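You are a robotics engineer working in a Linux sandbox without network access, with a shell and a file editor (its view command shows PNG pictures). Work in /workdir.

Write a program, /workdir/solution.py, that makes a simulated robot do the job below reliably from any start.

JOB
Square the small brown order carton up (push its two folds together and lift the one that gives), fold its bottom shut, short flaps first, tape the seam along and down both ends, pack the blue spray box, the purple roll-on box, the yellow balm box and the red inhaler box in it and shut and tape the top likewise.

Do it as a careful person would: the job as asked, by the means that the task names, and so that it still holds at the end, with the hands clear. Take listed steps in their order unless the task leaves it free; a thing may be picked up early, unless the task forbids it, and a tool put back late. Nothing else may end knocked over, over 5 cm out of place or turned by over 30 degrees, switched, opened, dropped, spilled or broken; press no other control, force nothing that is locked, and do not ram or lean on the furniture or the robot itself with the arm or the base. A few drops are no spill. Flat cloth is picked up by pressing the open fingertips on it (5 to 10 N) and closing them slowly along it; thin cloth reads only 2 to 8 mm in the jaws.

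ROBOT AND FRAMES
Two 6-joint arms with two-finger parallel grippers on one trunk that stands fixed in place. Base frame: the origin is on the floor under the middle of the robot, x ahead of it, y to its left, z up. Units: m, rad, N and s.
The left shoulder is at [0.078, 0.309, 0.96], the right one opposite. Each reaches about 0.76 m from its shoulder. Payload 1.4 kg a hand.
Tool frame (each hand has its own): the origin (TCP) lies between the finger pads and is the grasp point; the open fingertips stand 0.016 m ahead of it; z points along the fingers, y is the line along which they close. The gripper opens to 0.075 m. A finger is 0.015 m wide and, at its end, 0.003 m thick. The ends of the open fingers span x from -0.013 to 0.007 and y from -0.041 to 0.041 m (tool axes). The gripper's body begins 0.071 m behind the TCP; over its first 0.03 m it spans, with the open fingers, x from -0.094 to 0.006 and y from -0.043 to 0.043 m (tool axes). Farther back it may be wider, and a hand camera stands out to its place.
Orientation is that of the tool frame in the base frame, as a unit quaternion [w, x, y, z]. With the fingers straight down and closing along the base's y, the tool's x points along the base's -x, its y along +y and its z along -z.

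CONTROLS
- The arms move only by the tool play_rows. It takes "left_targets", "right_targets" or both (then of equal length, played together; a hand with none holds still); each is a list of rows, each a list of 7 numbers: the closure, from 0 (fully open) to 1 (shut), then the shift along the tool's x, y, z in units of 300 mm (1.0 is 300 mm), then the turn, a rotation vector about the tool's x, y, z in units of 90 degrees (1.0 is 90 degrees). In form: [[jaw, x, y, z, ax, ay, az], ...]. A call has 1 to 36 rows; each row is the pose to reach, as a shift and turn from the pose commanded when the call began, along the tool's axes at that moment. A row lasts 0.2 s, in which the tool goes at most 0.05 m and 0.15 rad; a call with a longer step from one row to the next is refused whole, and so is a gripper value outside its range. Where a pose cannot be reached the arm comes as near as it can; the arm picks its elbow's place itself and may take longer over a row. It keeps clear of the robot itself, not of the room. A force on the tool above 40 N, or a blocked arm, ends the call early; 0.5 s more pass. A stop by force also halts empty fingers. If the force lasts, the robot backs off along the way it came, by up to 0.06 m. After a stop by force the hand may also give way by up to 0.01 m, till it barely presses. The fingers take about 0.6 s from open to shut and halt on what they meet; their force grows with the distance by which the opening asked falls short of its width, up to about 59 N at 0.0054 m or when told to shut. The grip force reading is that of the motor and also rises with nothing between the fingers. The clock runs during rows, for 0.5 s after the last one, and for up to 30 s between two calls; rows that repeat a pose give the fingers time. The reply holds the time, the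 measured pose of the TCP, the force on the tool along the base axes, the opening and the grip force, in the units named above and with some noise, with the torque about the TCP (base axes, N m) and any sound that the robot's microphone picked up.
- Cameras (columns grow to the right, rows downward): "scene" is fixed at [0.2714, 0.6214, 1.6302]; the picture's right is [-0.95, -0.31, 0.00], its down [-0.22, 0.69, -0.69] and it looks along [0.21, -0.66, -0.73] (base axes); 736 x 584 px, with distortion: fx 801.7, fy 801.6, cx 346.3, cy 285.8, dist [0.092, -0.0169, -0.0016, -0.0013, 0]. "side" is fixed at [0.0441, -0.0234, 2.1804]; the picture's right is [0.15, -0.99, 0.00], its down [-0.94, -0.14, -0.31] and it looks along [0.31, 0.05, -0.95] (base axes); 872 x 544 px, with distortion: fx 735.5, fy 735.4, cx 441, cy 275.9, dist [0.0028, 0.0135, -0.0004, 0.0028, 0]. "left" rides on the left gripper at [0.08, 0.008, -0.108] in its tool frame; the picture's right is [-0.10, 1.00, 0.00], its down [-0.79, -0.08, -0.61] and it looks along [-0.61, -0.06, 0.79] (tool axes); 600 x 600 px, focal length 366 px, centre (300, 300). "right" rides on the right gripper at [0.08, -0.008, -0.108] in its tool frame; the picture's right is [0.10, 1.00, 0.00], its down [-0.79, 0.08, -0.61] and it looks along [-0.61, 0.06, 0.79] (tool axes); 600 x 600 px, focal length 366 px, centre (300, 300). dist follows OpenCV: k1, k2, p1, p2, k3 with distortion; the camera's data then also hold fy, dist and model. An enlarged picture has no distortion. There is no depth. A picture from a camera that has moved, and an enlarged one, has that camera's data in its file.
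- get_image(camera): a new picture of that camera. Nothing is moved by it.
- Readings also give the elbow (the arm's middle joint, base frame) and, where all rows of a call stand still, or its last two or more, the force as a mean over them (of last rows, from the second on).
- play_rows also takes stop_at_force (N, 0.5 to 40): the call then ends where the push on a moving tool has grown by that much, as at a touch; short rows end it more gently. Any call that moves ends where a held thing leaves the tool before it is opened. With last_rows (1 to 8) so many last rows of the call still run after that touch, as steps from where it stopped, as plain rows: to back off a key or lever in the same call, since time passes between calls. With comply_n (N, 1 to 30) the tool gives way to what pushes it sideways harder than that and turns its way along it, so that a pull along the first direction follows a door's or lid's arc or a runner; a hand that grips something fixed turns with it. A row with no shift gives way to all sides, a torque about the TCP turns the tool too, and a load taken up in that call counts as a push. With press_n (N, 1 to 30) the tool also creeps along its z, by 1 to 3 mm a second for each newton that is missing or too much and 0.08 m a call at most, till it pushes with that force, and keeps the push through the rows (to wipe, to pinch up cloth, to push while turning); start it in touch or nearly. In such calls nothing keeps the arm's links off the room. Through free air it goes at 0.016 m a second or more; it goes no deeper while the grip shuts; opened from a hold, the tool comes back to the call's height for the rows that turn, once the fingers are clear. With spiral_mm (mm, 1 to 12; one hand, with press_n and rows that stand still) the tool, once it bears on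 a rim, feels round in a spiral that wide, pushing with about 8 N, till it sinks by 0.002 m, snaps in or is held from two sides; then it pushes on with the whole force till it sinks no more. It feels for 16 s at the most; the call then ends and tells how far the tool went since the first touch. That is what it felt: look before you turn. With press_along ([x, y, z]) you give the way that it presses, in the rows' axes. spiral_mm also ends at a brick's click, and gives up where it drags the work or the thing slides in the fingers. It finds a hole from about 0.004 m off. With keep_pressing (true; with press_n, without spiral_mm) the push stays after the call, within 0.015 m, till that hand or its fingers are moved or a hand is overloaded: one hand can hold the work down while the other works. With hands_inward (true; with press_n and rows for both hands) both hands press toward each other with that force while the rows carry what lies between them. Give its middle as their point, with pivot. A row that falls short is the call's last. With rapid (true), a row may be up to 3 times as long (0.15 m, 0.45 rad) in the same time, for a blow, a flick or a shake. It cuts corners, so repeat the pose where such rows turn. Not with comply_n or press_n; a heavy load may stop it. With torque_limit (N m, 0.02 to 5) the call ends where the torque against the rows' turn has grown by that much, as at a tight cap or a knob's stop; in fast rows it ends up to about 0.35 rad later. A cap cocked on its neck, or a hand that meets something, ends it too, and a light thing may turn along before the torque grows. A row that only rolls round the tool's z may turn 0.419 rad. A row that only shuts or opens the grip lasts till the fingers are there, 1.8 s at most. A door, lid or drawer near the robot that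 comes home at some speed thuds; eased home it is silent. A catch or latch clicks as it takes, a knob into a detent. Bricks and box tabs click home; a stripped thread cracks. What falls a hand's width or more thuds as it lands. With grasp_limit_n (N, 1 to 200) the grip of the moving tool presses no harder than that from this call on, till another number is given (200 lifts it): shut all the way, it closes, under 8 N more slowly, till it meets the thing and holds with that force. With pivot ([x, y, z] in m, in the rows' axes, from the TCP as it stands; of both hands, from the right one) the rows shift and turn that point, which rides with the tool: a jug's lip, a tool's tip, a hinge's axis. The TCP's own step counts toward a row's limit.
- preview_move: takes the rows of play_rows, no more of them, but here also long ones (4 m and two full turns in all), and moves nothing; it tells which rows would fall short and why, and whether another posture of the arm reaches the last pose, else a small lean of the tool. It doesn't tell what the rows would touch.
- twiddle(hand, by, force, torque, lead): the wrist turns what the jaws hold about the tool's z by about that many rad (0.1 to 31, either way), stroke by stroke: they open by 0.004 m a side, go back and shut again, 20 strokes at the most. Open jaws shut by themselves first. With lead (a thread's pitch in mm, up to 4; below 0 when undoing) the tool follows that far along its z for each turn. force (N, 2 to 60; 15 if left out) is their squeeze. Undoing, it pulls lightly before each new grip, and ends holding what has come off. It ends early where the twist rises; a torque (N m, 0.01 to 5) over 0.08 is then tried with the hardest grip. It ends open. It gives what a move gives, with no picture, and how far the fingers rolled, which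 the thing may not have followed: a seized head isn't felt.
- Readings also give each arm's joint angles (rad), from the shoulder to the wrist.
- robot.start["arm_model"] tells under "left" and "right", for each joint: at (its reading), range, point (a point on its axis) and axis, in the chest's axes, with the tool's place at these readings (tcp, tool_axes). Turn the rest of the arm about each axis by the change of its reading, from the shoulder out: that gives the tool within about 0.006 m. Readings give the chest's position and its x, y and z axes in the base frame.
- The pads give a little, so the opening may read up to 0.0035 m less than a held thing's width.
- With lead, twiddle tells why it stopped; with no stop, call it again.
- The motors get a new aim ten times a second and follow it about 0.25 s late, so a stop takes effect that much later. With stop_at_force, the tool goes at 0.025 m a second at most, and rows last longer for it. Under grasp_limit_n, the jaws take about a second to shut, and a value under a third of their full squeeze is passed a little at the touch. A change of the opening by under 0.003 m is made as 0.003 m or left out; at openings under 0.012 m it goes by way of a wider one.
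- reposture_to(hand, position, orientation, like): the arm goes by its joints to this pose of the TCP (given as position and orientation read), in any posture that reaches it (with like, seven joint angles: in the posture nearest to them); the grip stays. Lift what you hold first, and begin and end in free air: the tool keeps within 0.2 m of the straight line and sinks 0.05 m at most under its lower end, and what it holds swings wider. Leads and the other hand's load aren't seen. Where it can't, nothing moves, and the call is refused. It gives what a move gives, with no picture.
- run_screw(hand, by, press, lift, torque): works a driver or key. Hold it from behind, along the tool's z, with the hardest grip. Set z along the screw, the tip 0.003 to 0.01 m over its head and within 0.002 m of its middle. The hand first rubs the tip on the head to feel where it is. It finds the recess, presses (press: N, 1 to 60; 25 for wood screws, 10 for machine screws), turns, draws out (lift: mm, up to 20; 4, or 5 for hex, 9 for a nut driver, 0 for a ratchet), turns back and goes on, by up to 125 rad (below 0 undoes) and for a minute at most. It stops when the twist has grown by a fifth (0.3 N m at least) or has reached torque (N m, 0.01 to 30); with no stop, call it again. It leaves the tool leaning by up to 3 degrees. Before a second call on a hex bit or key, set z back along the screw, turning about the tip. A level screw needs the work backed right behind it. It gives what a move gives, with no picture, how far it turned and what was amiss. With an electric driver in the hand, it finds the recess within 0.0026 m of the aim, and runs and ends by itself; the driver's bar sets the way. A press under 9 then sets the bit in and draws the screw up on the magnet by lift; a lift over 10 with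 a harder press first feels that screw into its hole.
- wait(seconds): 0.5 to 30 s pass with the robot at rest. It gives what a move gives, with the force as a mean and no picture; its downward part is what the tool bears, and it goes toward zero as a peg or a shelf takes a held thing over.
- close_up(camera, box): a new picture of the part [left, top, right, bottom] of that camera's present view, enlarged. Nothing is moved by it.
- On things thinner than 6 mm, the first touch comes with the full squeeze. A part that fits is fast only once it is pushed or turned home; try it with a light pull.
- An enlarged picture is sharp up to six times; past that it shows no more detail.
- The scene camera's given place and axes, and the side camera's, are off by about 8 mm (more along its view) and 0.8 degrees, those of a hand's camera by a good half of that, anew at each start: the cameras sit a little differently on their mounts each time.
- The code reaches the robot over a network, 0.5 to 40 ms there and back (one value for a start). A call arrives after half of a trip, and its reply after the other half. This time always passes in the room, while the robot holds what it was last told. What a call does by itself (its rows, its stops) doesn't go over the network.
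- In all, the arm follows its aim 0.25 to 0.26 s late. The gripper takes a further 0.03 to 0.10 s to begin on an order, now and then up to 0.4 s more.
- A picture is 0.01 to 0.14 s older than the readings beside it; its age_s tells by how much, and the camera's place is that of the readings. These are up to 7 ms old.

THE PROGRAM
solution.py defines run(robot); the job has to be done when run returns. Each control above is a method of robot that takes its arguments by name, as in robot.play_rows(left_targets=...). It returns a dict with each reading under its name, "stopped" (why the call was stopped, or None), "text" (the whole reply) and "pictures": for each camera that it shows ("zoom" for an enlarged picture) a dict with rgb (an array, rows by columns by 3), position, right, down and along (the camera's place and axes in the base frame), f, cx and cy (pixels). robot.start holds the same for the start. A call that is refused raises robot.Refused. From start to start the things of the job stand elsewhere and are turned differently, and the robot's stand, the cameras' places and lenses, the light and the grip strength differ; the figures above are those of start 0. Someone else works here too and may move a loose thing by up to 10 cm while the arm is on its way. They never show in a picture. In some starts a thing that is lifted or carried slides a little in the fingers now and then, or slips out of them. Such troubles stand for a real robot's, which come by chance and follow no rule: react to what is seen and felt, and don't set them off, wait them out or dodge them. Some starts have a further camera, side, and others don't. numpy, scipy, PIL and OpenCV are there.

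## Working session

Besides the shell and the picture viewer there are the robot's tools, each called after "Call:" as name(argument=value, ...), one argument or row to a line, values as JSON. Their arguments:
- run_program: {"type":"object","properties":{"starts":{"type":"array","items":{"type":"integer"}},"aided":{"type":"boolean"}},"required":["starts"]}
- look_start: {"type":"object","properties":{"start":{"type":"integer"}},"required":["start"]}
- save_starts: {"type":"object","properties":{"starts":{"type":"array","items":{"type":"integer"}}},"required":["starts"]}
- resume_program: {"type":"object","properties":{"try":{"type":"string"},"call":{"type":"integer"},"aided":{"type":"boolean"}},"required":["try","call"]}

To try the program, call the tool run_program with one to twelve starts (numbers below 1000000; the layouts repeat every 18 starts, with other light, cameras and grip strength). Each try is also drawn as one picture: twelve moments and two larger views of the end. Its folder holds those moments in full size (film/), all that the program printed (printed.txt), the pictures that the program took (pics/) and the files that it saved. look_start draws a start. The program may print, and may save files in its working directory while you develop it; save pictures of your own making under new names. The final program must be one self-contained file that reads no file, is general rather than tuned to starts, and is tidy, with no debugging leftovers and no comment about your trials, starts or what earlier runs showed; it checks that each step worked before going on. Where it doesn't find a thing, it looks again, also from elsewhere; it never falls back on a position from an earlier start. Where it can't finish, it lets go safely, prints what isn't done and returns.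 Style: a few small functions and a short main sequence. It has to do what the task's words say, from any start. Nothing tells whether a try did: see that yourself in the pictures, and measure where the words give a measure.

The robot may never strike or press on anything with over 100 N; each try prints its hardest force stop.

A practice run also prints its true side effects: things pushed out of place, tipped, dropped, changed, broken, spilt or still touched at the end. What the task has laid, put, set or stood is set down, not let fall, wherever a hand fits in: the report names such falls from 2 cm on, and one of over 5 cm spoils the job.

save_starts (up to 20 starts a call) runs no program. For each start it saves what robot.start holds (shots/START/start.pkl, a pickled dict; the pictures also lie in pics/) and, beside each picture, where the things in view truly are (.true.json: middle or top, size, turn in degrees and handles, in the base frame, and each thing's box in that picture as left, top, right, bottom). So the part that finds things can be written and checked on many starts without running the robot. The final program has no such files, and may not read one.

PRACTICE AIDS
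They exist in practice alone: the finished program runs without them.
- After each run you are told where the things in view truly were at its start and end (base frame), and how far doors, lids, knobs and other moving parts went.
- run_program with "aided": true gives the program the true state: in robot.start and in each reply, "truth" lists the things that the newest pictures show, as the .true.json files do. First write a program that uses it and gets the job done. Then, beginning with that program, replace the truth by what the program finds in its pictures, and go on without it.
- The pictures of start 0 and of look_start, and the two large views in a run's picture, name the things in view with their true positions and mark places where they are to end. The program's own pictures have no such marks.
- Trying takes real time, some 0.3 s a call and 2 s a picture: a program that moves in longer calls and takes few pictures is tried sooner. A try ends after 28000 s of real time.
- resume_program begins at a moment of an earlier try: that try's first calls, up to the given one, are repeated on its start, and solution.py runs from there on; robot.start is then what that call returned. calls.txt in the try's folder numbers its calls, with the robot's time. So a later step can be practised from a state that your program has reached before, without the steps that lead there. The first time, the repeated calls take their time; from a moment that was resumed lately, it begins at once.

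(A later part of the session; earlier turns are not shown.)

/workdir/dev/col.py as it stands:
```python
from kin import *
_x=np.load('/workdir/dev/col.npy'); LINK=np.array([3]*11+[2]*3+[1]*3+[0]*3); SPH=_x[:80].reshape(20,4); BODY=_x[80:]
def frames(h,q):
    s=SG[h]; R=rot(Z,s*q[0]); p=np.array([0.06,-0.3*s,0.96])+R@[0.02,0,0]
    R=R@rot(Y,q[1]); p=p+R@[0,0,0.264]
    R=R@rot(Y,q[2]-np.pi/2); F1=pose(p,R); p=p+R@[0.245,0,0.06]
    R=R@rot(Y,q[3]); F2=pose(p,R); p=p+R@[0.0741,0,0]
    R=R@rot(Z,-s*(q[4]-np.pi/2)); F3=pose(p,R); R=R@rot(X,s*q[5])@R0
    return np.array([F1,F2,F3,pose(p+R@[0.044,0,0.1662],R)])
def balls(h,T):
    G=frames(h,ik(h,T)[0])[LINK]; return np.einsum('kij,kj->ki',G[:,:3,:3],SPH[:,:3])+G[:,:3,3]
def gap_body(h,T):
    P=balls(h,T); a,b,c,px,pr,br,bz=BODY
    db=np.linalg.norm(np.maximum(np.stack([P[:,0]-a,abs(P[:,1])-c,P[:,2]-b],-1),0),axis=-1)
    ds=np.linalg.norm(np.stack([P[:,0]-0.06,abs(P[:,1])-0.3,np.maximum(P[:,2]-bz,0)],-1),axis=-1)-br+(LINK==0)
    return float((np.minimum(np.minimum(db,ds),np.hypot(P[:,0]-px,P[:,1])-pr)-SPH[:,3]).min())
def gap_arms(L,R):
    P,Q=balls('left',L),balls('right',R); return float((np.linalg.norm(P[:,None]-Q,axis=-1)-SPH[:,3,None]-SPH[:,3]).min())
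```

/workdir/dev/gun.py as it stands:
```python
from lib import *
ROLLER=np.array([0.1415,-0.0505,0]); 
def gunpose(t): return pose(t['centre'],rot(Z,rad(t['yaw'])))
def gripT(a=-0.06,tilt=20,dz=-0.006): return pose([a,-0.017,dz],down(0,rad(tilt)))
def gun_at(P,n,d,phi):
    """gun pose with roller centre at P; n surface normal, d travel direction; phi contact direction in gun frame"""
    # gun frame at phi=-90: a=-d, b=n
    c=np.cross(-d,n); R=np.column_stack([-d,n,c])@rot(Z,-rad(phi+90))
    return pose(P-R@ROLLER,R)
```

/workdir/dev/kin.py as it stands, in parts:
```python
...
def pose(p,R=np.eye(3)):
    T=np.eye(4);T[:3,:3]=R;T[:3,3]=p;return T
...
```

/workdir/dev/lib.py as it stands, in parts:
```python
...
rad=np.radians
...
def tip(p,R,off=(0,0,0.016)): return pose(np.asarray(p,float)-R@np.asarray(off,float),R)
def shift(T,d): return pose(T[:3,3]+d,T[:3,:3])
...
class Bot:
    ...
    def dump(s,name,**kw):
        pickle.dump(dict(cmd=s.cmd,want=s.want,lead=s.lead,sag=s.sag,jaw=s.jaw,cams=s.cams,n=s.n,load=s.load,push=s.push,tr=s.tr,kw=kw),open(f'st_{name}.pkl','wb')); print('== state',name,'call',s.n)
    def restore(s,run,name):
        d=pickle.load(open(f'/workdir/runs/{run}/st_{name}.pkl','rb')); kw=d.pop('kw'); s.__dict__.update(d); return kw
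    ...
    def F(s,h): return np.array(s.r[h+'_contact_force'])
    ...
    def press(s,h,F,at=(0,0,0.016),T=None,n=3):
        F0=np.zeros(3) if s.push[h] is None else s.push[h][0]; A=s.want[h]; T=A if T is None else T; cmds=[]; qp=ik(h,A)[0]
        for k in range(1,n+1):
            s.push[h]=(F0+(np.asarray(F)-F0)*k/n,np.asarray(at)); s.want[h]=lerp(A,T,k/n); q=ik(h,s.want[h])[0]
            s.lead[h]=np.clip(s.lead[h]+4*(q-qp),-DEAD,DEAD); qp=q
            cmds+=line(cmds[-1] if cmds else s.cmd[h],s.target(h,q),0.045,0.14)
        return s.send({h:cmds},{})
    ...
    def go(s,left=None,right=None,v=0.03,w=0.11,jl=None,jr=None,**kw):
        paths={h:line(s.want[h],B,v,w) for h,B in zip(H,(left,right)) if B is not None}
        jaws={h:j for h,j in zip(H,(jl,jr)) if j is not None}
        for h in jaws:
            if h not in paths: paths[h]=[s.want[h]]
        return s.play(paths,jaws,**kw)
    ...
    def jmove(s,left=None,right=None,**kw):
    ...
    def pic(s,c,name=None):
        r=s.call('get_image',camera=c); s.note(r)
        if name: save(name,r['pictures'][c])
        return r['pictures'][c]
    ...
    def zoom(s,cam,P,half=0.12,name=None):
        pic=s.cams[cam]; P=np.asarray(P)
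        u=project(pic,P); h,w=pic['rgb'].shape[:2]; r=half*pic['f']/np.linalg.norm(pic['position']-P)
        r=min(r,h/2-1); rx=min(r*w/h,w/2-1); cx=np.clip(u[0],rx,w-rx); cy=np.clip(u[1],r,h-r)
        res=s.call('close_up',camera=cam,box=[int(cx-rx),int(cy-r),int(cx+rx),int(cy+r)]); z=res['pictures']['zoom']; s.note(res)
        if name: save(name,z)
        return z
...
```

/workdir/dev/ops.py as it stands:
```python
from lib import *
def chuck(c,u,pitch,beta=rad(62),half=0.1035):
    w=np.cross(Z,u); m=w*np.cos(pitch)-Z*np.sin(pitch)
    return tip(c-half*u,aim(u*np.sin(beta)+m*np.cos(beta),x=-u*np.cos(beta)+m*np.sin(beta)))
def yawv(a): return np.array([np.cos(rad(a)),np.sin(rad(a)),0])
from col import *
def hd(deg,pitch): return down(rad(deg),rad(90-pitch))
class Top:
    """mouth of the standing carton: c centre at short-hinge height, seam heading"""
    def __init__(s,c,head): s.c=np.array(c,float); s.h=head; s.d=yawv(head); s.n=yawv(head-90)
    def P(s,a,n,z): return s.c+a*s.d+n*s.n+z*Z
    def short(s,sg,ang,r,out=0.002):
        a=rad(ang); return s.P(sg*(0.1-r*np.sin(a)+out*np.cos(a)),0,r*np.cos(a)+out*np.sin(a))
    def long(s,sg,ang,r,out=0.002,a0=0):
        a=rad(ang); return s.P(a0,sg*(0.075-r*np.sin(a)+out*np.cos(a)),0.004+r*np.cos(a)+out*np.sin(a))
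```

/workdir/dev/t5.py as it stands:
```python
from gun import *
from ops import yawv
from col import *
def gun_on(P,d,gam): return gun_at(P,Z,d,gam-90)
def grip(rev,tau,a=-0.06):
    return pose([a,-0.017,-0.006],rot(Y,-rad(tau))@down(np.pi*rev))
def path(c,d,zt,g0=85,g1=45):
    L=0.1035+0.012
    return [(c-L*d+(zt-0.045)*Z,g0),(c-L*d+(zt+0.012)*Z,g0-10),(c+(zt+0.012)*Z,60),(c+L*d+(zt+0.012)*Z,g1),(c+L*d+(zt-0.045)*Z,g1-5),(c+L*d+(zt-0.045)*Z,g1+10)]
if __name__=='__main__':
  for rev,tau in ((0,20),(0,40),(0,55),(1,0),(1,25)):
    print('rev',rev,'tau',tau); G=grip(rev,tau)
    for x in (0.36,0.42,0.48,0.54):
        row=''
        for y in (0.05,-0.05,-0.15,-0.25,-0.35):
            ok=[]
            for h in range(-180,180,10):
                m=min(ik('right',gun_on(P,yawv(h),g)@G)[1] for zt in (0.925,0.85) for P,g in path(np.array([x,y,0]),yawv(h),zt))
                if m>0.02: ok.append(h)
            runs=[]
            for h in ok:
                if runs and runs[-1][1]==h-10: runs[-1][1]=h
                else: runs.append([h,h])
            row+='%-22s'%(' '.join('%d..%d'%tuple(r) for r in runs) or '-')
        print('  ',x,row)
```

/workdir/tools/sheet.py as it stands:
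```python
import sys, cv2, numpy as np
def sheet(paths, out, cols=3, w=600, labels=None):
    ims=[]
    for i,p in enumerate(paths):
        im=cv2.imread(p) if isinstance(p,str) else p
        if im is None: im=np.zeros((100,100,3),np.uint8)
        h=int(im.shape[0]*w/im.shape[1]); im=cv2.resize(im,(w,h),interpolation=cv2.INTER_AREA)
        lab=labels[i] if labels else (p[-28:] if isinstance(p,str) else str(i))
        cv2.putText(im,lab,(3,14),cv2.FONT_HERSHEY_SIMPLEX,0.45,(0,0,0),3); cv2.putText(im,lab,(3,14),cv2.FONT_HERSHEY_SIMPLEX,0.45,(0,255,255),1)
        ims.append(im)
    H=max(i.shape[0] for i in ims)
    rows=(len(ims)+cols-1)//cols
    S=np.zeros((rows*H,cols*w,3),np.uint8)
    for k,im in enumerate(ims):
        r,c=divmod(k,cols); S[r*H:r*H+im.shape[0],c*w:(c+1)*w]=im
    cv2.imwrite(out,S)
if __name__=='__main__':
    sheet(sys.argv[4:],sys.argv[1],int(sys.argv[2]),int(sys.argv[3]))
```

View /workdir/v/a.png

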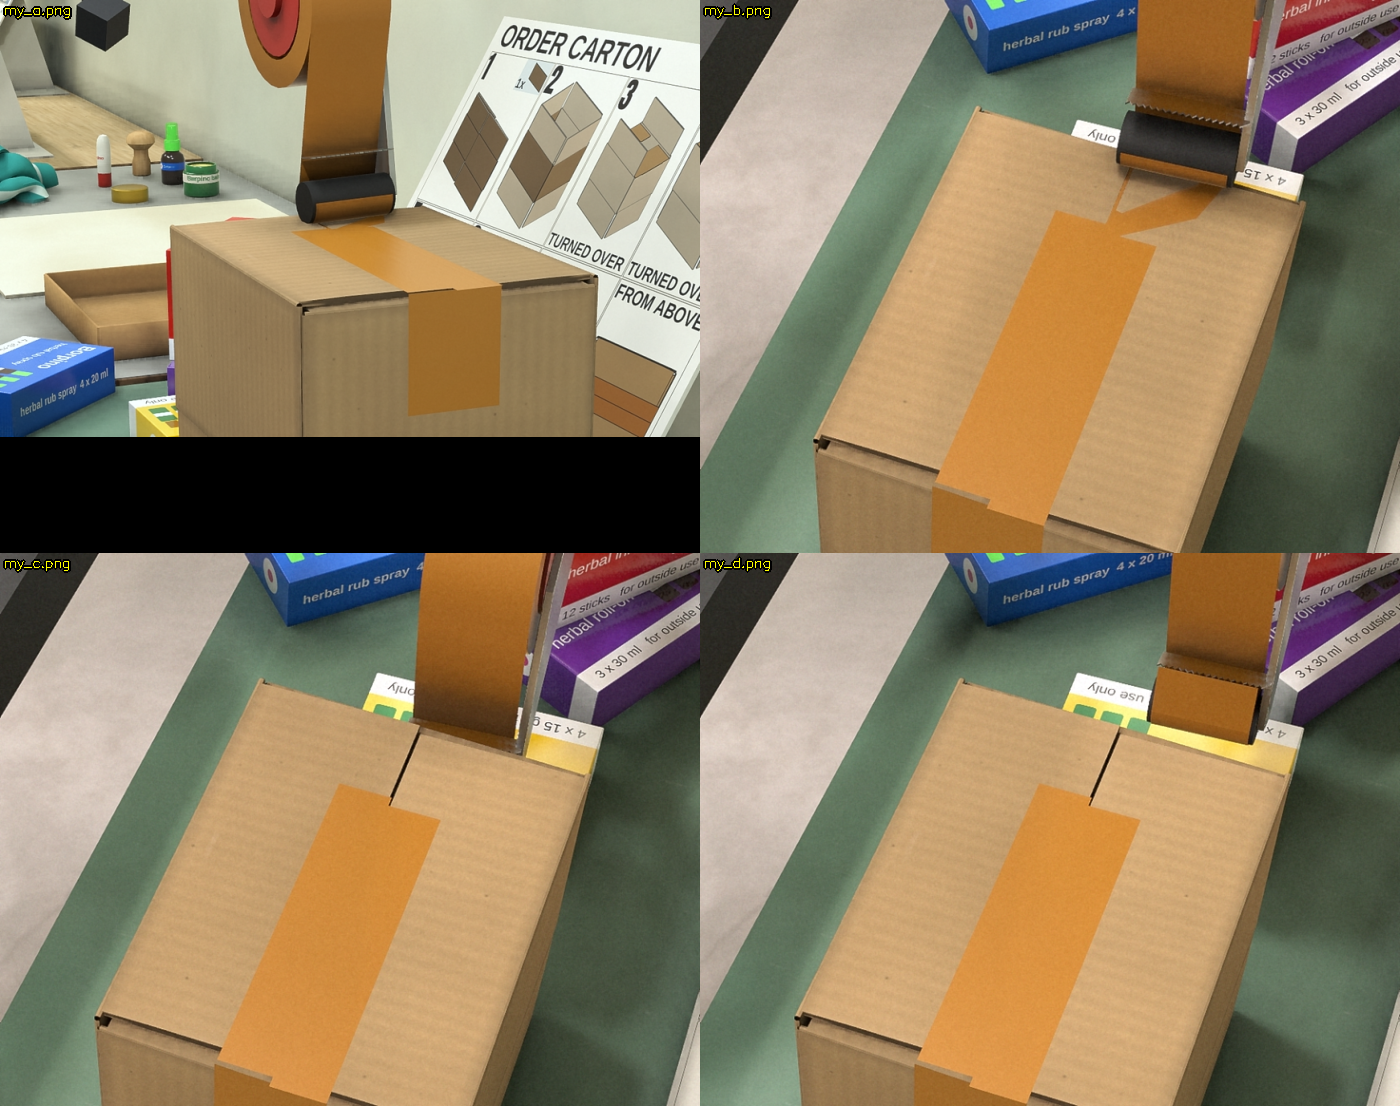

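```bash
cd /workdir
cat >> dev/t5.py <<'E'
def true_gun(t):
    e=np.array(t['handles'][0])-t['centre']; h=yawv(t['yaw']); g=np.arctan2(e[2],-(e@h))+rad(10.9); a=np.cos(g)*h-np.sin(g)*Z
    b=np.sin(g)*h+np.cos(g)*Z; c=np.cross(a,b); r=np.arcsin(np.clip(np.cos(rad(t['tilt']))/max(np.cos(g),0.2),-1,1)); b=b*np.cos(r)+c*np.sin(-r)*np.sign(1)
    return pose(t['centre'],np.column_stack([a,b,np.cross(a,b)])),np.degrees(g)
E
cat > solution.py <<'E'
import sys; sys.path.insert(0,'/workdir/dev')
from t5 import *
from ops import *
from solid import *
c=np.array([0.406,-0.072,0.9255]); d=yawv(91); n=yawv(1); gr=pose([0.009,-0.005,0],rot(Z,rad(-6)))@pose([0,0,0.004])@grip(1,0); AT=(inv(gr)@np.r_[ROLLER,1])[:3]
off=np.zeros(3)
def W(a,z,g): return gun_on(c+a*d+z*Z+off,d,g)@gr
E=0.1155
def run(robot):
    b=Bot(robot); b.restore('054_start3','x')
    def see(tag,name=None,cam='side'):
        b.zoom(cam,c+0.03*d,0.12,name); t=b.now.get('red tape gun'); k=b.now.get('carton')
        G,g=true_gun(t); p=(G@np.r_[ROLLER,1])[:3]-c; off[:]-=0.7*n*(p@n)
        print(b.n,tag,'roller a%.0f n%.0f z%.0f g%.0f'%(p@d*1000,p@n*1000,p[2]*1000,g),'F',b.F('right').round(0),k and k['centre'])
    b.press('left',0*Z); T=b.want['left']; b.go(left=[shift(T,0.03*Z+0.02*d),shift(T,0.06*Z+0.12*d)]); b.jmove(left=pose([0.42,0.4,1.05],hd(0,60)))
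    see('0'); b.press('right',-12*Z+2*d,AT)
    for a,g in ((0.02,75),(0.04,62),(0.06,50),(0.08,42)):
        b.go(right=W(a,0.012,g),v=0.004,w=0.03); see('top')
    b.dump('x',off=off)
    b.press('right',-6*Z+2*d,AT,T=W(0.098,0.01,38),n=5); see('corner'); b.press('right',-3*Z+2*d,AT,T=W(0.108,0.004,38)); see('over','a','scene')
    for z in (-0.008,-0.02,-0.035,-0.05):
        b.press('right',-3*Z,AT,T=W(0.112,z,36),n=4); see('down','b','scene')
    b.go(right=W(0.108,-0.05,60),v=0.005,w=0.03); see('tilt','c','scene')
    b.go(right=W(E+0.05,-0.05,50),v=0.005); see('away','d','scene'); b.pic('left','l')
E
```

```text
(no output)
```

Call:
resume_program(
  try="054_start3",
  call=300,
  aided=true,
)

```text
start 3: the program ran to its end; ended at 789 s after 30 calls; force stops 0; side effects: order gun is still touched; picture: runs/056_start3/film.png
truly, at the start (base frame, m): small brown order carton middle [0.395, -0.147, 0.742], turned -108.0 degrees; blue spray box middle [0.285, 0.301, 0.757], turned 43.0 degrees; small brown order carton inside top [0.35, -0.133, 0.818], turned -108.0 degrees; purple roll-on box middle [0.448, 0.285, 0.757], turned -118.0 degrees; yellow balm box middle [0.401, 0.141, 0.757], turned 2.0 degrees; red inhaler box middle [0.385, 0.06, 0.781], turned 4.0 degrees; small brown order carton left bottom flap middle [0.319, -0.097, 0.748], turned to 0.0 degrees (shut 90.0, open 0.0); small brown order carton front bottom flap middle [0.308, -0.12, 0.742], turned to 0.0 degrees (shut 90.0, open 0.0); small brown order carton left wall middle [0.403, -0.124, 0.748], turned to 2.0 degrees (shut 90.0, open 0.0); small brown order carton back bottom flap middle [0.262, -0.262, 0.751], turned to 0.0 degrees (shut 90.0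, open 0.0); small brown order carton right bottom flap middle [0.258, -0.287, 0.744], turned to -0.0 degrees (shut 90.0, open 0.0); small brown order carton back wall middle [0.349, -0.29, 0.751], turned to 178.0 degrees (shut 90.0, open 0.0); small brown order carton left top flap middle [0.486, -0.15, 0.748], turned to 0.0 degrees (shut 90.0, open 0.0); small brown order carton front top flap middle [0.482, -0.175, 0.742], turned to 0.0 degrees (shut 90.0, open 0.0); small brown order carton right wall middle [0.342, -0.314, 0.744], turned to 2.0 degrees (shut 90.0, open 0.0); carton leaflet middle [0.638, 0.12, 0.873], turned -90.0 degrees
truly, at the end (base frame, m): small brown order carton middle [0.482, -0.096, 0.869], turned 94.0 degrees; blue spray box middle [0.285, 0.301, 0.757], turned 43.0 degrees; small brown order carton inside top [0.406, -0.101, 0.916], turned 94.0 degrees; purple roll-on box middle [0.448, 0.285, 0.757], turned -118.0 degrees; yellow balm box middle [0.401, 0.142, 0.757], turned 2.0 degrees; red inhaler box middle [0.442, 0.303, 0.816], turned 50.0 degrees; red tape gun middle [0.403, 0.14, 1.007], turned -86.0 degrees; small brown order carton right wall middle [0.398, 0.003, 0.869], turned to 88.1 degrees (shut 90.0, open 0.0); small brown order carton right bottom flap middle [0.4, -0.035, 0.918], turned to 89.9 degrees (shut 90.0, open 0.0); small brown order carton front bottom flap middle [0.444, -0.099, 0.922], turned to 90.2 degrees (shut 90.0, open 0.0); small brown order carton back bottom flap middle [0.367, -0.099, 0.922], turned to 90.2 degrees (shut 90.0, open 0.0); carton leaflet middle [0.648, 0.135, 0.873], turned -88.0 degrees; small brown order carton back wall middle [0.329, -0.102, 0.869], turned to 91.9 degrees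 (shut 90.0, open 0.0); brown gift tray middle [0.5, 0.5, 0.755], turned -90.0 degrees; small brown order carton left bottom flap middle [0.411, -0.162, 0.918], turned to 89.9 degrees (shut 90.0, open 0.0); small brown order carton front top flap middle [0.481, -0.096, 0.778], turned to 1.2 degrees (shut 90.0, open 0.0)
truly, parts that move: small brown order carton left bottom flap turns from 90 (shut) to 0 (open) degrees: 0 at the start, 0 to 90 on the way, 89.9 at the end; small brown order carton front bottom flap turns from 90 (shut) to 0 (open) degrees: 0 at the start, 0 to 90.3 on the way, 90.2 at the end; small brown order carton left wall turns from 90 (shut) to 0 (open) degrees: 2 at the start, 2 to 88.2 on the way, 88.1 at the end; small brown order carton back bottom flap turns from 90 (shut) to 0 (open) degrees: 0 at the start, 0 to 90.3 on the way, 90.2 at the end; small brown order carton right bottom flap turns from 90 (shut) to 0 (open) degrees: -0 at the start, -0 to 90 on the way, 89.9 at the end; small brown order carton back wall turns from 90 (shut) to 0 (open) degrees: 178 at the start, 91.8 to 178 on the way, 91.9 at the end; small brown order carton left top flap turns from 90 (shut) to 0 (open) degrees: 0 at the start, 0 to 0 on the way, 0 at the end; small brown order carton front top flap turns from 90 (shut) to 0 (open) degrees: 0 at the start, 0 to 3.8 on the way, 1.2 at the end
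304 0 roller a5 n9 z10 g81 F [-1. -4.  1.] [0.482, -0.072, 0.869]
307 top roller a17 n9 z10 g75 F [-1. -5.  6.] [0.483, -0.072, 0.869]
   NOTE 308 ['heard: rip, rip']
309 top roller a43 n6 z11 g63 F [-1. -6.  6.] [0.482, -0.072, 0.869]
   NOTE 310 ['heard: rip']
311 top roller a63 n5 z10 g51 F [-1. -8.  5.] [0.482, -0.072, 0.869]
   NOTE 312 ['heard: rip, rip']
313 top roller a84 n3 z10 g43 F [-0. -9.  6.] [0.482, -0.072, 0.869]
== state x call 313
315 corner roller a110 n1 z9 g41 F [ -2. -10.  -1.] [0.482, -0.064, 0.874]
317 over roller a125 n-1 z-9 g42 F [ -2. -10.  -6.] [0.482, -0.073, 0.869]
319 down roller a114 n-4 z-16 g37 F [ -4. -10.  -4.] [0.482, -0.075, 0.869]
321 down roller a116 n-4 z-27 g37 F [ 0.  1. -1.] [0.482, -0.076, 0.869]
323 down roller a113 n-2 z-41 g37 F [ 0.  0. -0.] [0.482, -0.076, 0.869]
325 down roller a112 n-1 z-54 g36 F [-1.  1. -2.] [0.482, -0.076, 0.869]
327 tilt roller a100 n-2 z-66 g58 F [ 2.  8. -5.] [0.482, -0.096, 0.869]
   NOTE 328 ['heard: snap']
329 away roller a161 n5 z-60 g50 F [ -3. -12.  -5.] [0.482, -0.096, 0.869]
```

```bash
cd /workdir/runs/056_start3; python3 ../../tools/sheet.py ../../v/a.png 3 520 my_a.png my_b.png my_c.png my_d.png my_l.png film/$(ls film | tail -1)
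```

```text
(no output)
```

View /workdir/v/a.png

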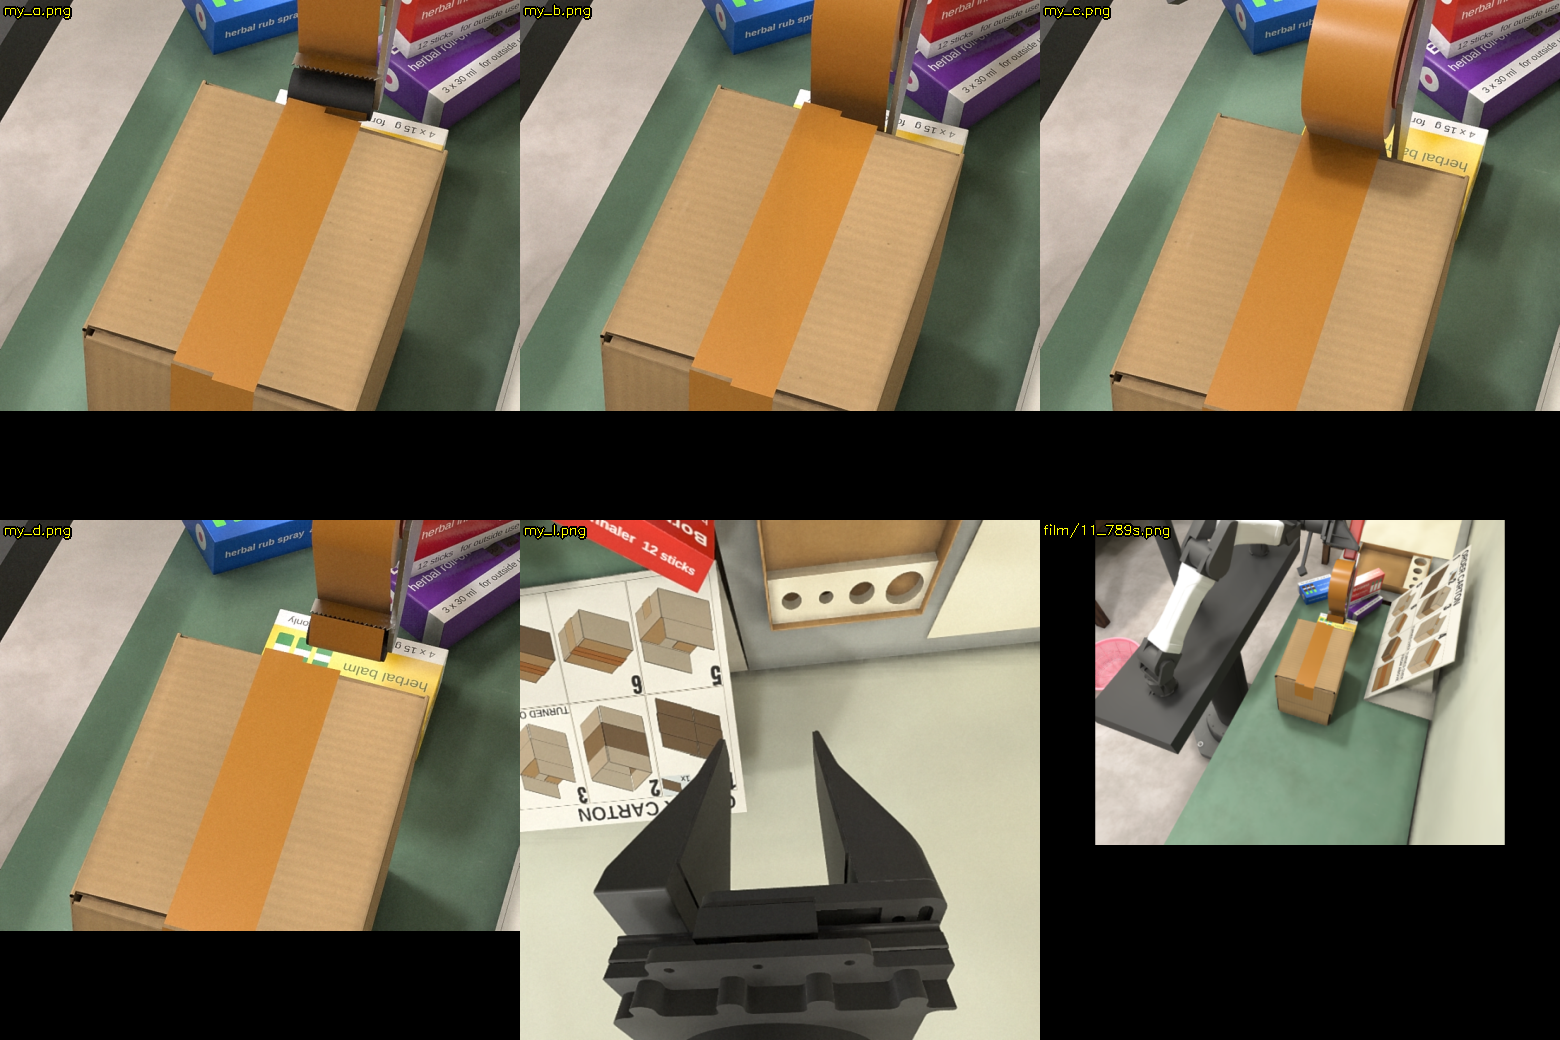

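```bash
cd /workdir
cat > dev/s1.py <<'E'
from t5 import *
from ops import *
import sys
print(SPH.round(3),BODY)
GS=np.array([[0.037,0.0085,0,0.06],[0.135,-0.04,0,0.034],[0.095,-0.02,0,0.04],[-0.04,-0.017,0,0.022],[-0.075,-0.017,0,0.022],[-0.11,-0.017,0,0.022],[-0.14,-0.017,0,0.022]])
def upper(h,q):
    P=fk(h,q,True)[1]; return np.array([np.r_[P[0]+(P[1]-P[0])*t,0.04] for t in (0.2,0.5,0.8,1)])
def arm(h,T):
    q,m=ik(h,T); return np.r_[np.c_[balls(h,T),SPH[:,3]],upper(h,q)],m
def gunb(G): return np.c_[GS[:,:3]@G[:3,:3].T+G[:3,3],GS[:,3]]
def sep(A,B): return (np.linalg.norm(A[...,:,None,:3]-B[:,:3],axis=-1)-A[...,:,None,3]-B[:,3]).min((-1,-2))
E_=0.1155
def rightpath(c,d,ph,tau,g1):
    pts={'start':[(-E_,-0.045,83),(-E_,0.012,83),(-0.04,0.012,80)],'end':[(0.1,0.012,g1+5),(E_,-0.05,g1),(E_+0.03,-0.05,g1)]}[ph]; S=[];m=1;gb=1
    for a,z,g in pts:
        G=gun_on(c+a*d+z*Z,d,g); T=G@grip(1,tau); A,mm=arm('right',T); m=min(m,mm); S+=[A,gunb(G)]; P=gunb(G); a_,b_,c_,px,pr,br,bz=BODY
        gb=min(gb,gap_body('right',T),(np.hypot(P[:,0]-px,P[:,1])-pr-P[:,3]).min(),(np.linalg.norm(np.maximum(np.stack([P[:,0]-a_,abs(P[:,1])-c_,P[:,2]-b_],-1),0),axis=-1)-P[:,3]).min())
    return np.concatenate(S),m,gb
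def lefts(c,d,n,pts):
    out=[];key=[]
    for a,nn in pts:
        for head in range(-170,60,15):
            for pitch in (15,25,35,50,65,80):
                T=tip(c+a*d+nn*n,hd(head,pitch)); A,m=arm('left',T)
                if m>0.08 and gap_body('left',T)>0.02: out.append(A); key.append((a,nn,head,pitch,round(m,2)))
    return np.array(out),key
if __name__=='__main__':
  for th in (90,110,130,150,165,180):
    d=yawv(th); n=yawv(th-90); print('theta',th)
    for x in (0.38,0.44,0.50):
        row=''
        for y in (0.08,-0.02,-0.12,-0.22):
            res=[]
            for zt in (0.9255,0.8495):
                c=np.array([x,y,zt]); L,key=lefts(c,d,n,[(a,nn) for a in (-0.06,0,0.06) for nn in (-0.05,0.05)]); best=(-1,None)
                for tau in (0,):
                    S,m,gb=rightpath(c,d,'start',tau,40)
                    if m<0.03 or gb<0.01: best=(-0.9,None); continue
                    for g1 in (25,40):
                        S,m,gb=rightpath(c,d,'end',tau,g1)
                        if m<0.03 or gb<0.01 or not len(L): best=max(best,(-0.8,None),key=lambda v:v[0]); continue
                        s=sep(L,S); k=s.argmax(); best=max(best,(s[k],key[k][:4]+(g1,)),key=lambda v:v[0])
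                res.append(best)
            w=min(res,key=lambda v:v[0]); row+='%-44s'%('%.3f %s'%(w[0],w[1]) if w[1] else '%.1f'%w[0])
        print(' ',x,row); sys.stdout.flush()
E
cd dev; time python3 s1.py
```

```text
[[-0.012  0.048 -0.004  0.005]
 [-0.012 -0.052  0.013  0.   ]
 [-0.035  0.016 -0.059 -0.014]
 [-0.045 -0.021 -0.052 -0.006]
 [-0.091  0.058 -0.061  0.006]
 [-0.092 -0.042 -0.065  0.009]
 [-0.074  0.006 -0.124  0.005]
 [ 0.092  0.005 -0.116  0.006]
 [ 0.032  0.008 -0.13   0.001]
 [-0.005  0.056 -0.09   0.001]
 [-0.013 -0.06  -0.06   0.002]
 [-0.032  0.002  0.023  0.019]
 [ 0.025 -0.019 -0.031  0.002]
 [ 0.025 -0.024  0.028  0.008]
 [ 0.079  0.005  0.088  0.025]
 [ 0.101  0.003 -0.011  0.009]
 [ 0.002 -0.022  0.003  0.013]
 [ 0.194 -0.001  0.057 -0.001]
 [ 0.102  0.027  0.055  0.024]
 [ 0.054 -0.006  0.063  0.028]] [ 0.1677  0.8621  0.5041 -0.032   0.0217  0.0597  0.9691]
theta 90
  0.38 -0.8                                        -0.8                                        0.027 (-0.06, -0.05, -65, 35, 25)           0.014 (0, -0.05, -50, 50, 25)               
  0.44 -0.8                                        -0.8                                        0.042 (-0.06, -0.05, -65, 35, 25)           0.016 (0, -0.05, -50, 50, 25)               
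  0.5 -0.8                                        -0.8                                        0.042 (-0.06, -0.05, -65, 35, 25)           0.023 (0, -0.05, -50, 25, 25)               
theta 110
  0.38 -0.8                                        -0.011 (0, 0.05, -95, 15, 40)               0.003 (0, -0.05, -35, 35, 40)               0.006 (-0.06, -0.05, -65, 35, 25)           
  0.44 -0.8                                        0.011 (0.06, -0.05, 10, 15, 25)             0.004 (0.06, -0.05, 10, 15, 25)             0.001 (0, -0.05, -50, 15, 25)               
  0.5 -0.8                                        0.032 (0.06, -0.05, 25, 15, 25)             0.015 (0.06, -0.05, 10, 25, 25)             -0.004 (0, -0.05, -65, 35, 25)              
theta 130
  0.38 -0.8                                        -0.8                                        0.024 (0, 0.05, -110, 25, 40)               0.054 (-0.06, 0.05, -95, 25, 40)            
  0.44 -0.004 (0, 0.05, -80, 25, 40)               0.005 (0, -0.05, -20, 25, 40)               0.022 (0, 0.05, -95, 15, 25)                0.029 (-0.06, 0.05, -80, 15, 40)            
  0.5 -0.003 (0, -0.05, -20, 35, 40)              0.009 (0, -0.05, -35, 50, 25)               0.011 (0, 0.05, -95, 15, 25)                0.010 (0, -0.05, -20, 15, 25)               
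theta 150
  0.38 -0.8                                        -0.8                                        -0.8                                        -0.8                                        
  0.44 0.001 (0, 0.05, -50, 35, 40)                0.061 (-0.06, 0.05, -95, 15, 40)            0.079 (-0.06, 0.05, -95, 15, 40)            -0.8                                        
  0.5 0.011 (0, 0.05, -80, 15, 40)                0.052 (-0.06, 0.05, -95, 15, 40)            0.061 (-0.06, 0.05, -80, 25, 25)            -0.8                                        
theta 165
  0.38 -0.8                                        -0.8                                        -0.8                                        -0.9                                        
  0.44 0.069 (-0.06, 0.05, -95, 15, 40)            0.080 (-0.06, 0.05, -95, 15, 40)            -0.8                                        -0.9                                        
  0.5 0.067 (-0.06, 0.05, -80, 15, 40)            0.080 (-0.06, 0.05, -95, 15, 40)            -0.8                                        -0.9                                        
theta 180
  0.38 -0.8                                        -0.8                                        -0.9                                        -0.9                                        
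  0.44 0.087 (-0.06, 0.05, -95, 15, 25)            -0.8                                        -0.9                                        -0.9                                        
  0.5 -0.9                                        -0.9                                        -0.9                                        -0.9                                        
real	0m37.696s
user	0m37.287s
sys	0m0.528s
```

```bash
cd /workdir/dev; cat > sph.py <<'E'
# conservative sphere cover of the arm hulls, for quick searches
from solid import *
from t5 import *
from ops import *
def chain(a,b,r0,r1,n): return [np.r_[np.array(a)+(np.array(b)-a)*t,r0+(r1-r0)*t] for t in np.linspace(0,1,n)]
def toolsph(op):
    S=[]
    for s in (-1,1):
        S+=chain([0,s*op/2,0.01],[-0.008,s*(op/2+0.008),-0.05],0.007,0.018,4)+chain([-0.03,s*(op/2+0.005),-0.035],[-0.08,s*(op/2+0.01),-0.06],0.012,0.016,3)
    for x in (-0.075,-0.044,-0.012):
        for y in (-0.028,0.028): S.append([x,y,-0.086,0.022])
    S+=chain([-0.044,0,-0.11],[-0.044,0,-0.17],0.035,0.035,3)+chain([0.0,0,-0.112],[0.082,0,-0.112],0.018,0.022,4)
    return np.array(S)
LS=[(2,np.array(chain([-0.015,0,0],[0.015,0,0],0.04,0.04,2))),(1,np.array(chain([0.074,0,0.05],[0.074,0,0.075],0.038,0.038,2)+chain([0,0,0],[0.05,0,0.03],0.04,0.04,2))),(0,np.array(chain([0,0,0.04],[0.23,0,0.06],0.042,0.034,7)))]
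_t={}
def mv(S,T): return np.c_[S[:,:3]@T[:3,:3].T+T[:3,3],S[:,3]]
def arm(h,T,op=0.0):
    q,m=ik(h,T); F=frames(h,q)
    if op not in _t: _t[op]=toolsph(op)
    P=fk(h,q,True)[1]
    return np.concatenate([mv(_t[op],F[3])]+[mv(S,F[l]) for l,S in LS]+[np.array(chain(P[0],P[1],0.045,0.04,5))]),m
GS=np.array([[0.037,0.0085,0,0.06],[0.135,-0.04,0,0.034],[0.095,-0.02,0,0.04]]+chain([-0.035,-0.017,0],[-0.14,-0.017,0],0.02,0.02,5))
def sep(A,B): return (np.linalg.norm(A[...,:,None,:3]-B[:,:3],axis=-1)-A[...,:,None,3]-B[:,3]).min((-1,-2))
def to_body(P):
    a_,b_,c_,px,pr,br,bz=BODY
    return min((np.hypot(P[:,0]-px,P[:,1])-pr-P[:,3]).min(),(np.linalg.norm(np.maximum(np.stack([P[:,0]-a_,abs(P[:,1])-c_,P[:,2]-b_],-1),0),axis=-1)-P[:,3]).min())
E
cat > s2.py <<'E'
from sph import *
import sys
E_=0.1155
def rightpath(c,d,ph,tau,g1):
    pts={'start':[(-E_,-0.045,83),(-E_,0.012,83),(-0.04,0.012,80)],'end':[(0.1,0.012,g1+5),(E_,-0.05,g1),(E_+0.02,-0.05,g1)]}[ph]; S=[];m=1;gb=1
    for a,z,g in pts:
        G=gun_on(c+a*d+z*Z,d,g); T=G@grip(1,tau); A,mm=arm('right',T,0.022); m=min(m,mm); P=mv(GS,G); S+=[A,P]
        gb=min(gb,gap_body('right',T),to_body(P))
    return np.concatenate(S),m,gb
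def lefts(c,d,n,pts):
    out=[];key=[]
    for a,nn in pts:
        for head in range(-125,-20,15):
            for pitch in (25,35,50):
                T=tip(c+a*d+nn*n,hd(head,pitch)); A,m=arm('left',T)
                if m>0.1: out.append(A); key.append((a,nn,head,pitch,round(m,2)))
    return np.array(out),key
if __name__=='__main__':
  for th in (120,130,140,150):
    d=yawv(th); n=yawv(th-90); print('theta',th)
    for x in (0.41,0.45):
        row=''
        for y in (-0.05,-0.1,-0.15,-0.2):
            res=[]
            for zt in (0.9255,0.8495):
                c=np.array([x,y,zt]); L,key=lefts(c,d,n,[(a,0.05) for a in (-0.06,0,0.05)]); best=(-1,None)
                for tau in (0,-20,20):
                    S,m,gb=rightpath(c,d,'start',tau,40)
                    if m<0.03 or gb<0.01: best=max(best,(-0.9,None),key=lambda v:v[0]); continue
                    for g1 in (20,40):
                        S,m,gb=rightpath(c,d,'end',tau,g1)
                        if m<0.03 or gb<0.01 or not len(L): best=max(best,(-0.8,None),key=lambda v:v[0]); continue
                        s=sep(L,S); k=s.argmax(); best=max(best,(s[k],key[k][:1]+key[k][2:4]+(g1,tau,round(m,2))),key=lambda v:v[0])
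                res.append(best)
            w=min(res,key=lambda v:v[0]); row+='%-44s'%('%.3f %s'%(w[0],' '.join(map(str,w[1]))) if w[1] else '%.1f'%w[0])
        print(' ',x,row); sys.stdout.flush()
E
time python3 s2.py
```

```text
theta 120
  0.41 0.014 0 -95 25 20 -20 0.23                  0.009 0 -95 50 40 0 0.34                    0.008 0 -110 25 40 0 0.24                   0.017 0 -110 25 40 0 0.15                   
  0.45 0.013 0 -95 25 20 0 0.4                     0.010 0 -95 25 20 -20 0.14                  0.008 0 -80 35 20 0 0.37                    0.002 0.05 -95 35 20 0 0.27                 
theta 130
  0.41 0.012 0 -95 25 40 0 0.63                    0.023 0 -95 25 20 0 0.34                    0.038 -0.06 -95 25 40 0 0.14                0.041 0 -95 25 20 0 0.17                    
  0.45 0.019 0 -80 35 20 -20 0.13                  0.019 0 -80 35 20 0 0.34                    0.021 0 -95 35 40 0 0.15                    0.021 0 -95 35 40 0 0.08                    
theta 140
  0.41 0.034 0 -110 25 40 0 0.59                   0.055 -0.06 -95 25 40 0 0.44                0.078 -0.06 -95 35 40 0 0.05                0.077 -0.06 -95 25 40 20 0.23               
  0.45 0.031 0 -95 25 40 0 0.59                    0.053 -0.06 -95 25 40 0 0.14                0.054 0 -95 25 20 0 0.16                    0.047 -0.06 -80 25 40 20 0.24               
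theta 150
  0.41 0.086 -0.06 -95 25 40 0 0.42                0.100 -0.06 -95 25 20 0 0.14                0.088 -0.06 -95 25 40 0 0.12                0.088 -0.06 -95 25 40 20 0.05               
  0.45 0.073 -0.06 -95 25 40 0 0.44                0.088 -0.06 -95 25 40 0 0.06                0.080 -0.06 -80 35 20 20 0.25               0.072 -0.06 -80 25 40 20 0.05               
real	0m6.354s
user	0m5.708s
sys	0m0.716s
```

```bash
cd /workdir
cat dev/cal1.py dev/vis.py; ls runs; ls runs/00[3-9]*/ | head -60
```

```text
from lib import *; from vis import *
import sys
D=pickle.load(open('/workdir/runs/003_start4/D.pkl','rb'))
def segs(g=0.004,F=0.129,f=0.125):
    # local: u along -y from left fold, w along +x
    zt=lambda u: 0.7473+min(u,0.15)/0.15*0.0052
    pts=[(0,-.049),(g,-.049),(g,-f),(.15-g,-f),(.15-g,-.049),(.15+g,-.053),(.15+g,-F),(.35-g,-F),(.35-g,-.053),(.35,-.053)]
    pts=pts+[(u,-w) for u,w in pts[::-1]]
    P=np.array([[0.51+w,-0.015-u,zt(u)] for u,w in pts])
    return [(P[i],P[(i+1)%len(P)]) for i in range(len(P)) if np.linalg.norm(P[i]-P[(i+1)%len(P)])>0.03]
def fit(pic,T,S,ranges=(25,12,6,3,3)):
    im=cv2.GaussianBlur(pic['rgb'].astype(np.float32),(0,0),0.8); b=im[...,0]-im[...,1]*0.8
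    dark=cv2.dilate((cv2.blur(im.max(2),(7,7))<85).astype(np.uint8),np.ones((7,7)))
    for rg in ranges:
        P=[];N=[];U=[]
        for a,c in S:
            t=np.linspace(0.06,0.94,int(np.linalg.norm(c-a)/0.004))[:,None]; p=a+(c-a)*t; u=project(pic,p,T); d=unit(u[-1]-u[0]); n=np.array([d[1],-d[0]])
            inside=project(pic,p.mean(0)+np.cross(Z,unit(c-a))*0.003,T)-project(pic,p.mean(0),T)
            if n@inside<0: n=-n
            s=np.arange(-rg,rg+.1,.25); g=u[:,None]+s[None,:,None]*n
            v=map_coordinates(b,[g[...,1],g[...,0]],order=1,cval=np.nan); dv=np.gradient(v,axis=1); dk=map_coordinates(dark,[g[...,1],g[...,0]],order=0).max(1)
            ok=~np.isnan(dv).any(1)&(dk==0); dv=np.nan_to_num(dv); k=dv.argmax(1); ok&=dv.max(1)>1.5
            P+=list(p[ok]);N+=[n]*ok.sum();U+=list((u+s[k][:,None]*n)[ok])
        P,N,U=map(np.array,(P,N,U))
        r=least_squares(lambda x:((project(pic,P,nudge(T,x))-U)*N).sum(1),np.zeros(6),loss='cauchy',f_scale=rg/5)
        T=nudge(T,r.x)
    return T,r.fun
ims=[]
for pic,q,At,cmd,tr in D[:8]:
    T0=campose(pic); T,res=fit(pic,T0,segs())
    tool=T@inv(T0)@At
    print('q',q.round(2),'tcp err',((tool[:3,3]-At[:3,3])*1000).round(1),'rot base',np.degrees(rv(T[:3,:3]@T0[:3,:3].T)).round(1),'rot tool',np.degrees(rv(At[:3,:3].T@tool[:3,:3])).round(1),'cam',((T[:3,3]-T0[:3,3])*1000).round(1),len(res),np.median(abs(res)).round(2))
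    im=pic['rgb'][...,::-1].copy()
    for a,c in segs():
        for TT,col in ((T0,(0,0,255)),(T,(255,0,0))): cv2.line(im,*[tuple(int(round(k)) for k in project(pic,p,TT)) for p in (a,c)],col,1)
    ims.append(im[:430])
cv2.imwrite('/workdir/v/a.png',np.vstack([np.hstack(ims[:3]),np.hstack(ims[5:8])]))
import numpy as np, cv2
from kin import *
from scipy.optimize import least_squares
from scipy.ndimage import map_coordinates
def campose(pic): return pose(pic['position'],Rot.from_matrix(np.column_stack([pic['right'],pic['down'],pic['along']])).as_matrix())
def project(pic,P,T=None):
    T=campose(pic) if T is None else T
    c=(np.asarray(P,float)-T[:3,3])@T[:3,:3]; u=c[...,:2]/c[...,2:]
    if 'dist' in pic:
        k1,k2,p1,p2,k3=pic['dist']; x,y=u[...,0],u[...,1]; r=x*x+y*y; g=1+k1*r+k2*r*r+k3*r**3
        u=np.stack([x*g+2*p1*x*y+p2*(r+2*x*x),y*g+p1*(r+2*y*y)+2*p2*x*y],-1)
    return u*[pic['f'],pic.get('fy',pic['f'])]+[pic['cx']-0.5,pic['cy']-0.5]
def rays(pic,uv,T=None):
    T=campose(pic) if T is None else T
    uv=np.asarray(uv,float).reshape(-1,1,2)
    K=np.array([[pic['f'],0,pic['cx']-0.5],[0,pic.get('fy',pic['f']),pic['cy']-0.5],[0,0,1]])
    u=cv2.undistortPoints(uv,K,np.asarray(pic.get('dist',np.zeros(5)),float)).reshape(-1,2)
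    return np.c_[u,np.ones(len(u))]@T[:3,:3].T
def onplane(pic,uv,z,T=None):
    T=campose(pic) if T is None else T
    d=rays(pic,uv,T); return T[:3,3]+d*((z-T[2,3])/d[:,2])[:,None]
def nudge(T,x): return pose(T[:3,3]+x[:3],Rot.from_rotvec(x[3:6]).as_matrix()@T[:3,:3])
def loadpic(base):
    import json
    p={k:(np.array(v) if isinstance(v,list) else v) for k,v in json.load(open(base+'.json')).items()}; p['rgb']=cv2.imread(base+'.png')[...,::-1].copy(); return p
def ortho(pic,O,U,V,ur,vr,res=0.0005,T=None,grid=0.01):
    u=np.arange(ur[0],ur[1],res); v=np.arange(vr[1],vr[0],-res); P=np.asarray(O)+u[None,:,None]*np.asarray(U)+v[:,None,None]*np.asarray(V)
    m=project(pic,P,T).astype(np.float32); im=cv2.remap(pic['rgb'],m[...,0],m[...,1],cv2.INTER_CUBIC)[...,::-1].copy()
    if grid:
        for a in np.arange(np.ceil(ur[0]/grid),ur[1]/grid):
            for c in np.arange(np.ceil(vr[0]/grid),vr[1]/grid):
                cv2.circle(im,(int(round((a*grid-ur[0])/res)),int(round((vr[1]-c*grid)/res))),2 if a%5==0 and c%5==0 else 0,(0,255,255) if a or c else (255,0,0),-1)
    return im
002_start4
003_start4
004_start22
004_start4
005_start3
006_start3
007_start5
008_start7
009_start2
010_start3
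011_start3
012_start3
013_start3
014_start3
015_start3
016_start3
017_start3
018_start3
019_start3
020_start3
021_start3
022_start3
023_start3
024_start3
025_start3
026_start3
027_start3
028_start3
029_start3
030_start3
031_start3
032_start3
033_start3
034_start3
035_start3
036_start3
037_start3
038_start3
039_start3
040_start4
041_start3
042_start3
043_start3
044_start3
045_start3
046_start3
047_start3
048_start3
049_start3
050_start3
051_start3
052_start3
053_start3
054_start3
055_start3
056_start3
runs/003_start4/:
D.pkl
calls.txt
film
film.png
pics
printed.txt
solution.py

runs/004_start22/:
D.pkl
calls.txt
film
film.png
pics
printed.txt
solution.py

runs/004_start4/:
D.pkl
calls.txt
film
film.png
pics
printed.txt
solution.py

runs/005_start3/:
T0.pkl
T1.pkl
T2.pkl
T3.pkl
calls.txt
film
film.png
my_g0.pkl
my_g0.png
my_g1.pkl
my_g1.png
my_g2.pkl
my_g2.png
my_g3.pkl
my_g3.png
pics
printed.txt
solution.py

runs/006_start3/:
calls.txt
film
film.png
my_h0.pkl
my_h0.png
my_h1.pkl
my_h1.png
my_h2.pkl
my_h2.png
my_h3.pkl
my_h3.png
my_h4.pkl
```

```bash
cd /workdir; python3 tools/sheet.py v/a.png 6 330 $(for i in $(seq 0 17); do ls shots/$i/pics/*scene.png; done); ls shots/*/pics/*side.png | wc -l; python3 - <<'E'
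import pickle,numpy as np
np.set_printoptions(precision=2,suppress=True)
for i in range(18):
    s=pickle.load(open(f'/workdir/shots/{i}/start.pkl','rb'))
    print(i,' | '.join('%s %s %s f%.0f'%(k,np.array(p['position']),p['rgb'].shape[:2],p['f']) for k,p in s['pictures'].items() if k in('scene','side')),np.array(s['left_position']),np.array(s['right_position']))
E
```

```text
18
0 scene [0.27 0.62 1.63] (584, 736) f802 | side [ 0.04 -0.02  2.18] (544, 872) f736 [0.28 0.44 1.02] [ 0.33 -0.22  0.98]
1 scene [-0.22 -1.14  2.06] (584, 736) f802 | side [ 0.   -0.03  2.17] (544, 872) f736 [0.29 0.42 0.98] [ 0.32 -0.24  0.98]
2 scene [ 0.47 -0.61  1.63] (584, 736) f640 | side [-0.03 -0.39  2.05] (544, 872) f736 [0.32 0.1  0.98] [ 0.31 -0.13  1.  ]
3 scene [ 0.55 -0.6   1.6 ] (584, 736) f604 | side [ 0.07 -0.88  1.11] (544, 872) f734 [0.31 0.13 0.98] [ 0.26 -0.08  0.98]
4 scene [0.13 0.55 1.67] (584, 736) f610 | side [ 0.2  -0.13  1.83] (544, 872) f736 [0.26 0.47 1.03] [ 0.26 -0.09  1.01]
5 scene [ 0.51 -0.65  1.53] (584, 736) f684 | side [-0.05 -0.67  1.95] (544, 872) f736 [0.34 0.21 0.98] [ 0.31 -0.13  0.98]
6 scene [-0.09 -0.88  1.69] (584, 736) f802 | side [0.59 0.06 1.84] (544, 872) f736 [0.26 0.46 1.02] [ 0.3  -0.14  0.98]
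7 scene [0.1  0.5  1.71] (584, 736) f669 | side [0.47 0.32 2.2 ] (544, 872) f736 [0.28 0.44 0.98] [ 0.36 -0.22  0.98]
8 scene [0.32 0.59 1.63] (584, 736) f802 | side [0.13 0.32 2.15] (544, 872) f736 [0.29 0.41 1.  ] [ 0.33 -0.22  0.97]
9 scene [-0.67 -1.47  2.32] (584, 736) f802 | side [0.63 0.14 1.82] (544, 872) f657 [0.3  0.39 0.98] [ 0.3  -0.26  0.98]
10 scene [0.03 0.53 1.64] (584, 736) f640 | side [0.58 0.2  1.85] (544, 872) f686 [0.25 0.47 1.03] [ 0.31 -0.12  0.98]
11 scene [-0.04  0.44  1.68] (584, 736) f704 | side [0.58 0.36 2.15] (544, 872) f736 [0.36 0.46 0.95] [ 0.32 -0.23  1.  ]
12 scene [ 0.61 -0.75  1.52] (584, 736) f692 | side [0.14 0.15 1.85] (544, 872) f736 [0.29 0.42 0.98] [ 0.32 -0.23  0.98]
13 scene [ 0.14 -0.74  1.59] (584, 736) f733 | side [ 0.53 -0.09  1.9 ] (544, 872) f626 [0.3  0.4  0.98] [ 0.31 -0.24  0.98]
14 scene [ 0.56 -0.91  1.83] (584, 736) f802 | side [ 0.14 -0.03  1.85] (544, 872) f736 [0.27 0.46 0.98] [ 0.3  -0.13  0.98]
15 scene [ 0.64 -1.07  1.59] (584, 736) f802 | side [-0.61  1.61  2.04] (544, 872) f736 [0.26 0.46 0.98] [ 0.31 -0.14  0.99]
16 scene [-0.51 -1.52  2.25] (584, 736) f802 | side [ 0.05 -0.    1.81] (544, 872) f712 [0.28 0.43 0.98] [ 0.33 -0.22  0.98]
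17 scene [ 0.15 -0.66  1.52] (584, 736) f802 | side [ 0.47 -0.02  2.14] (544, 872) f736 [0.26 0.08 0.98] [ 0.29 -0.17  1.02]
```

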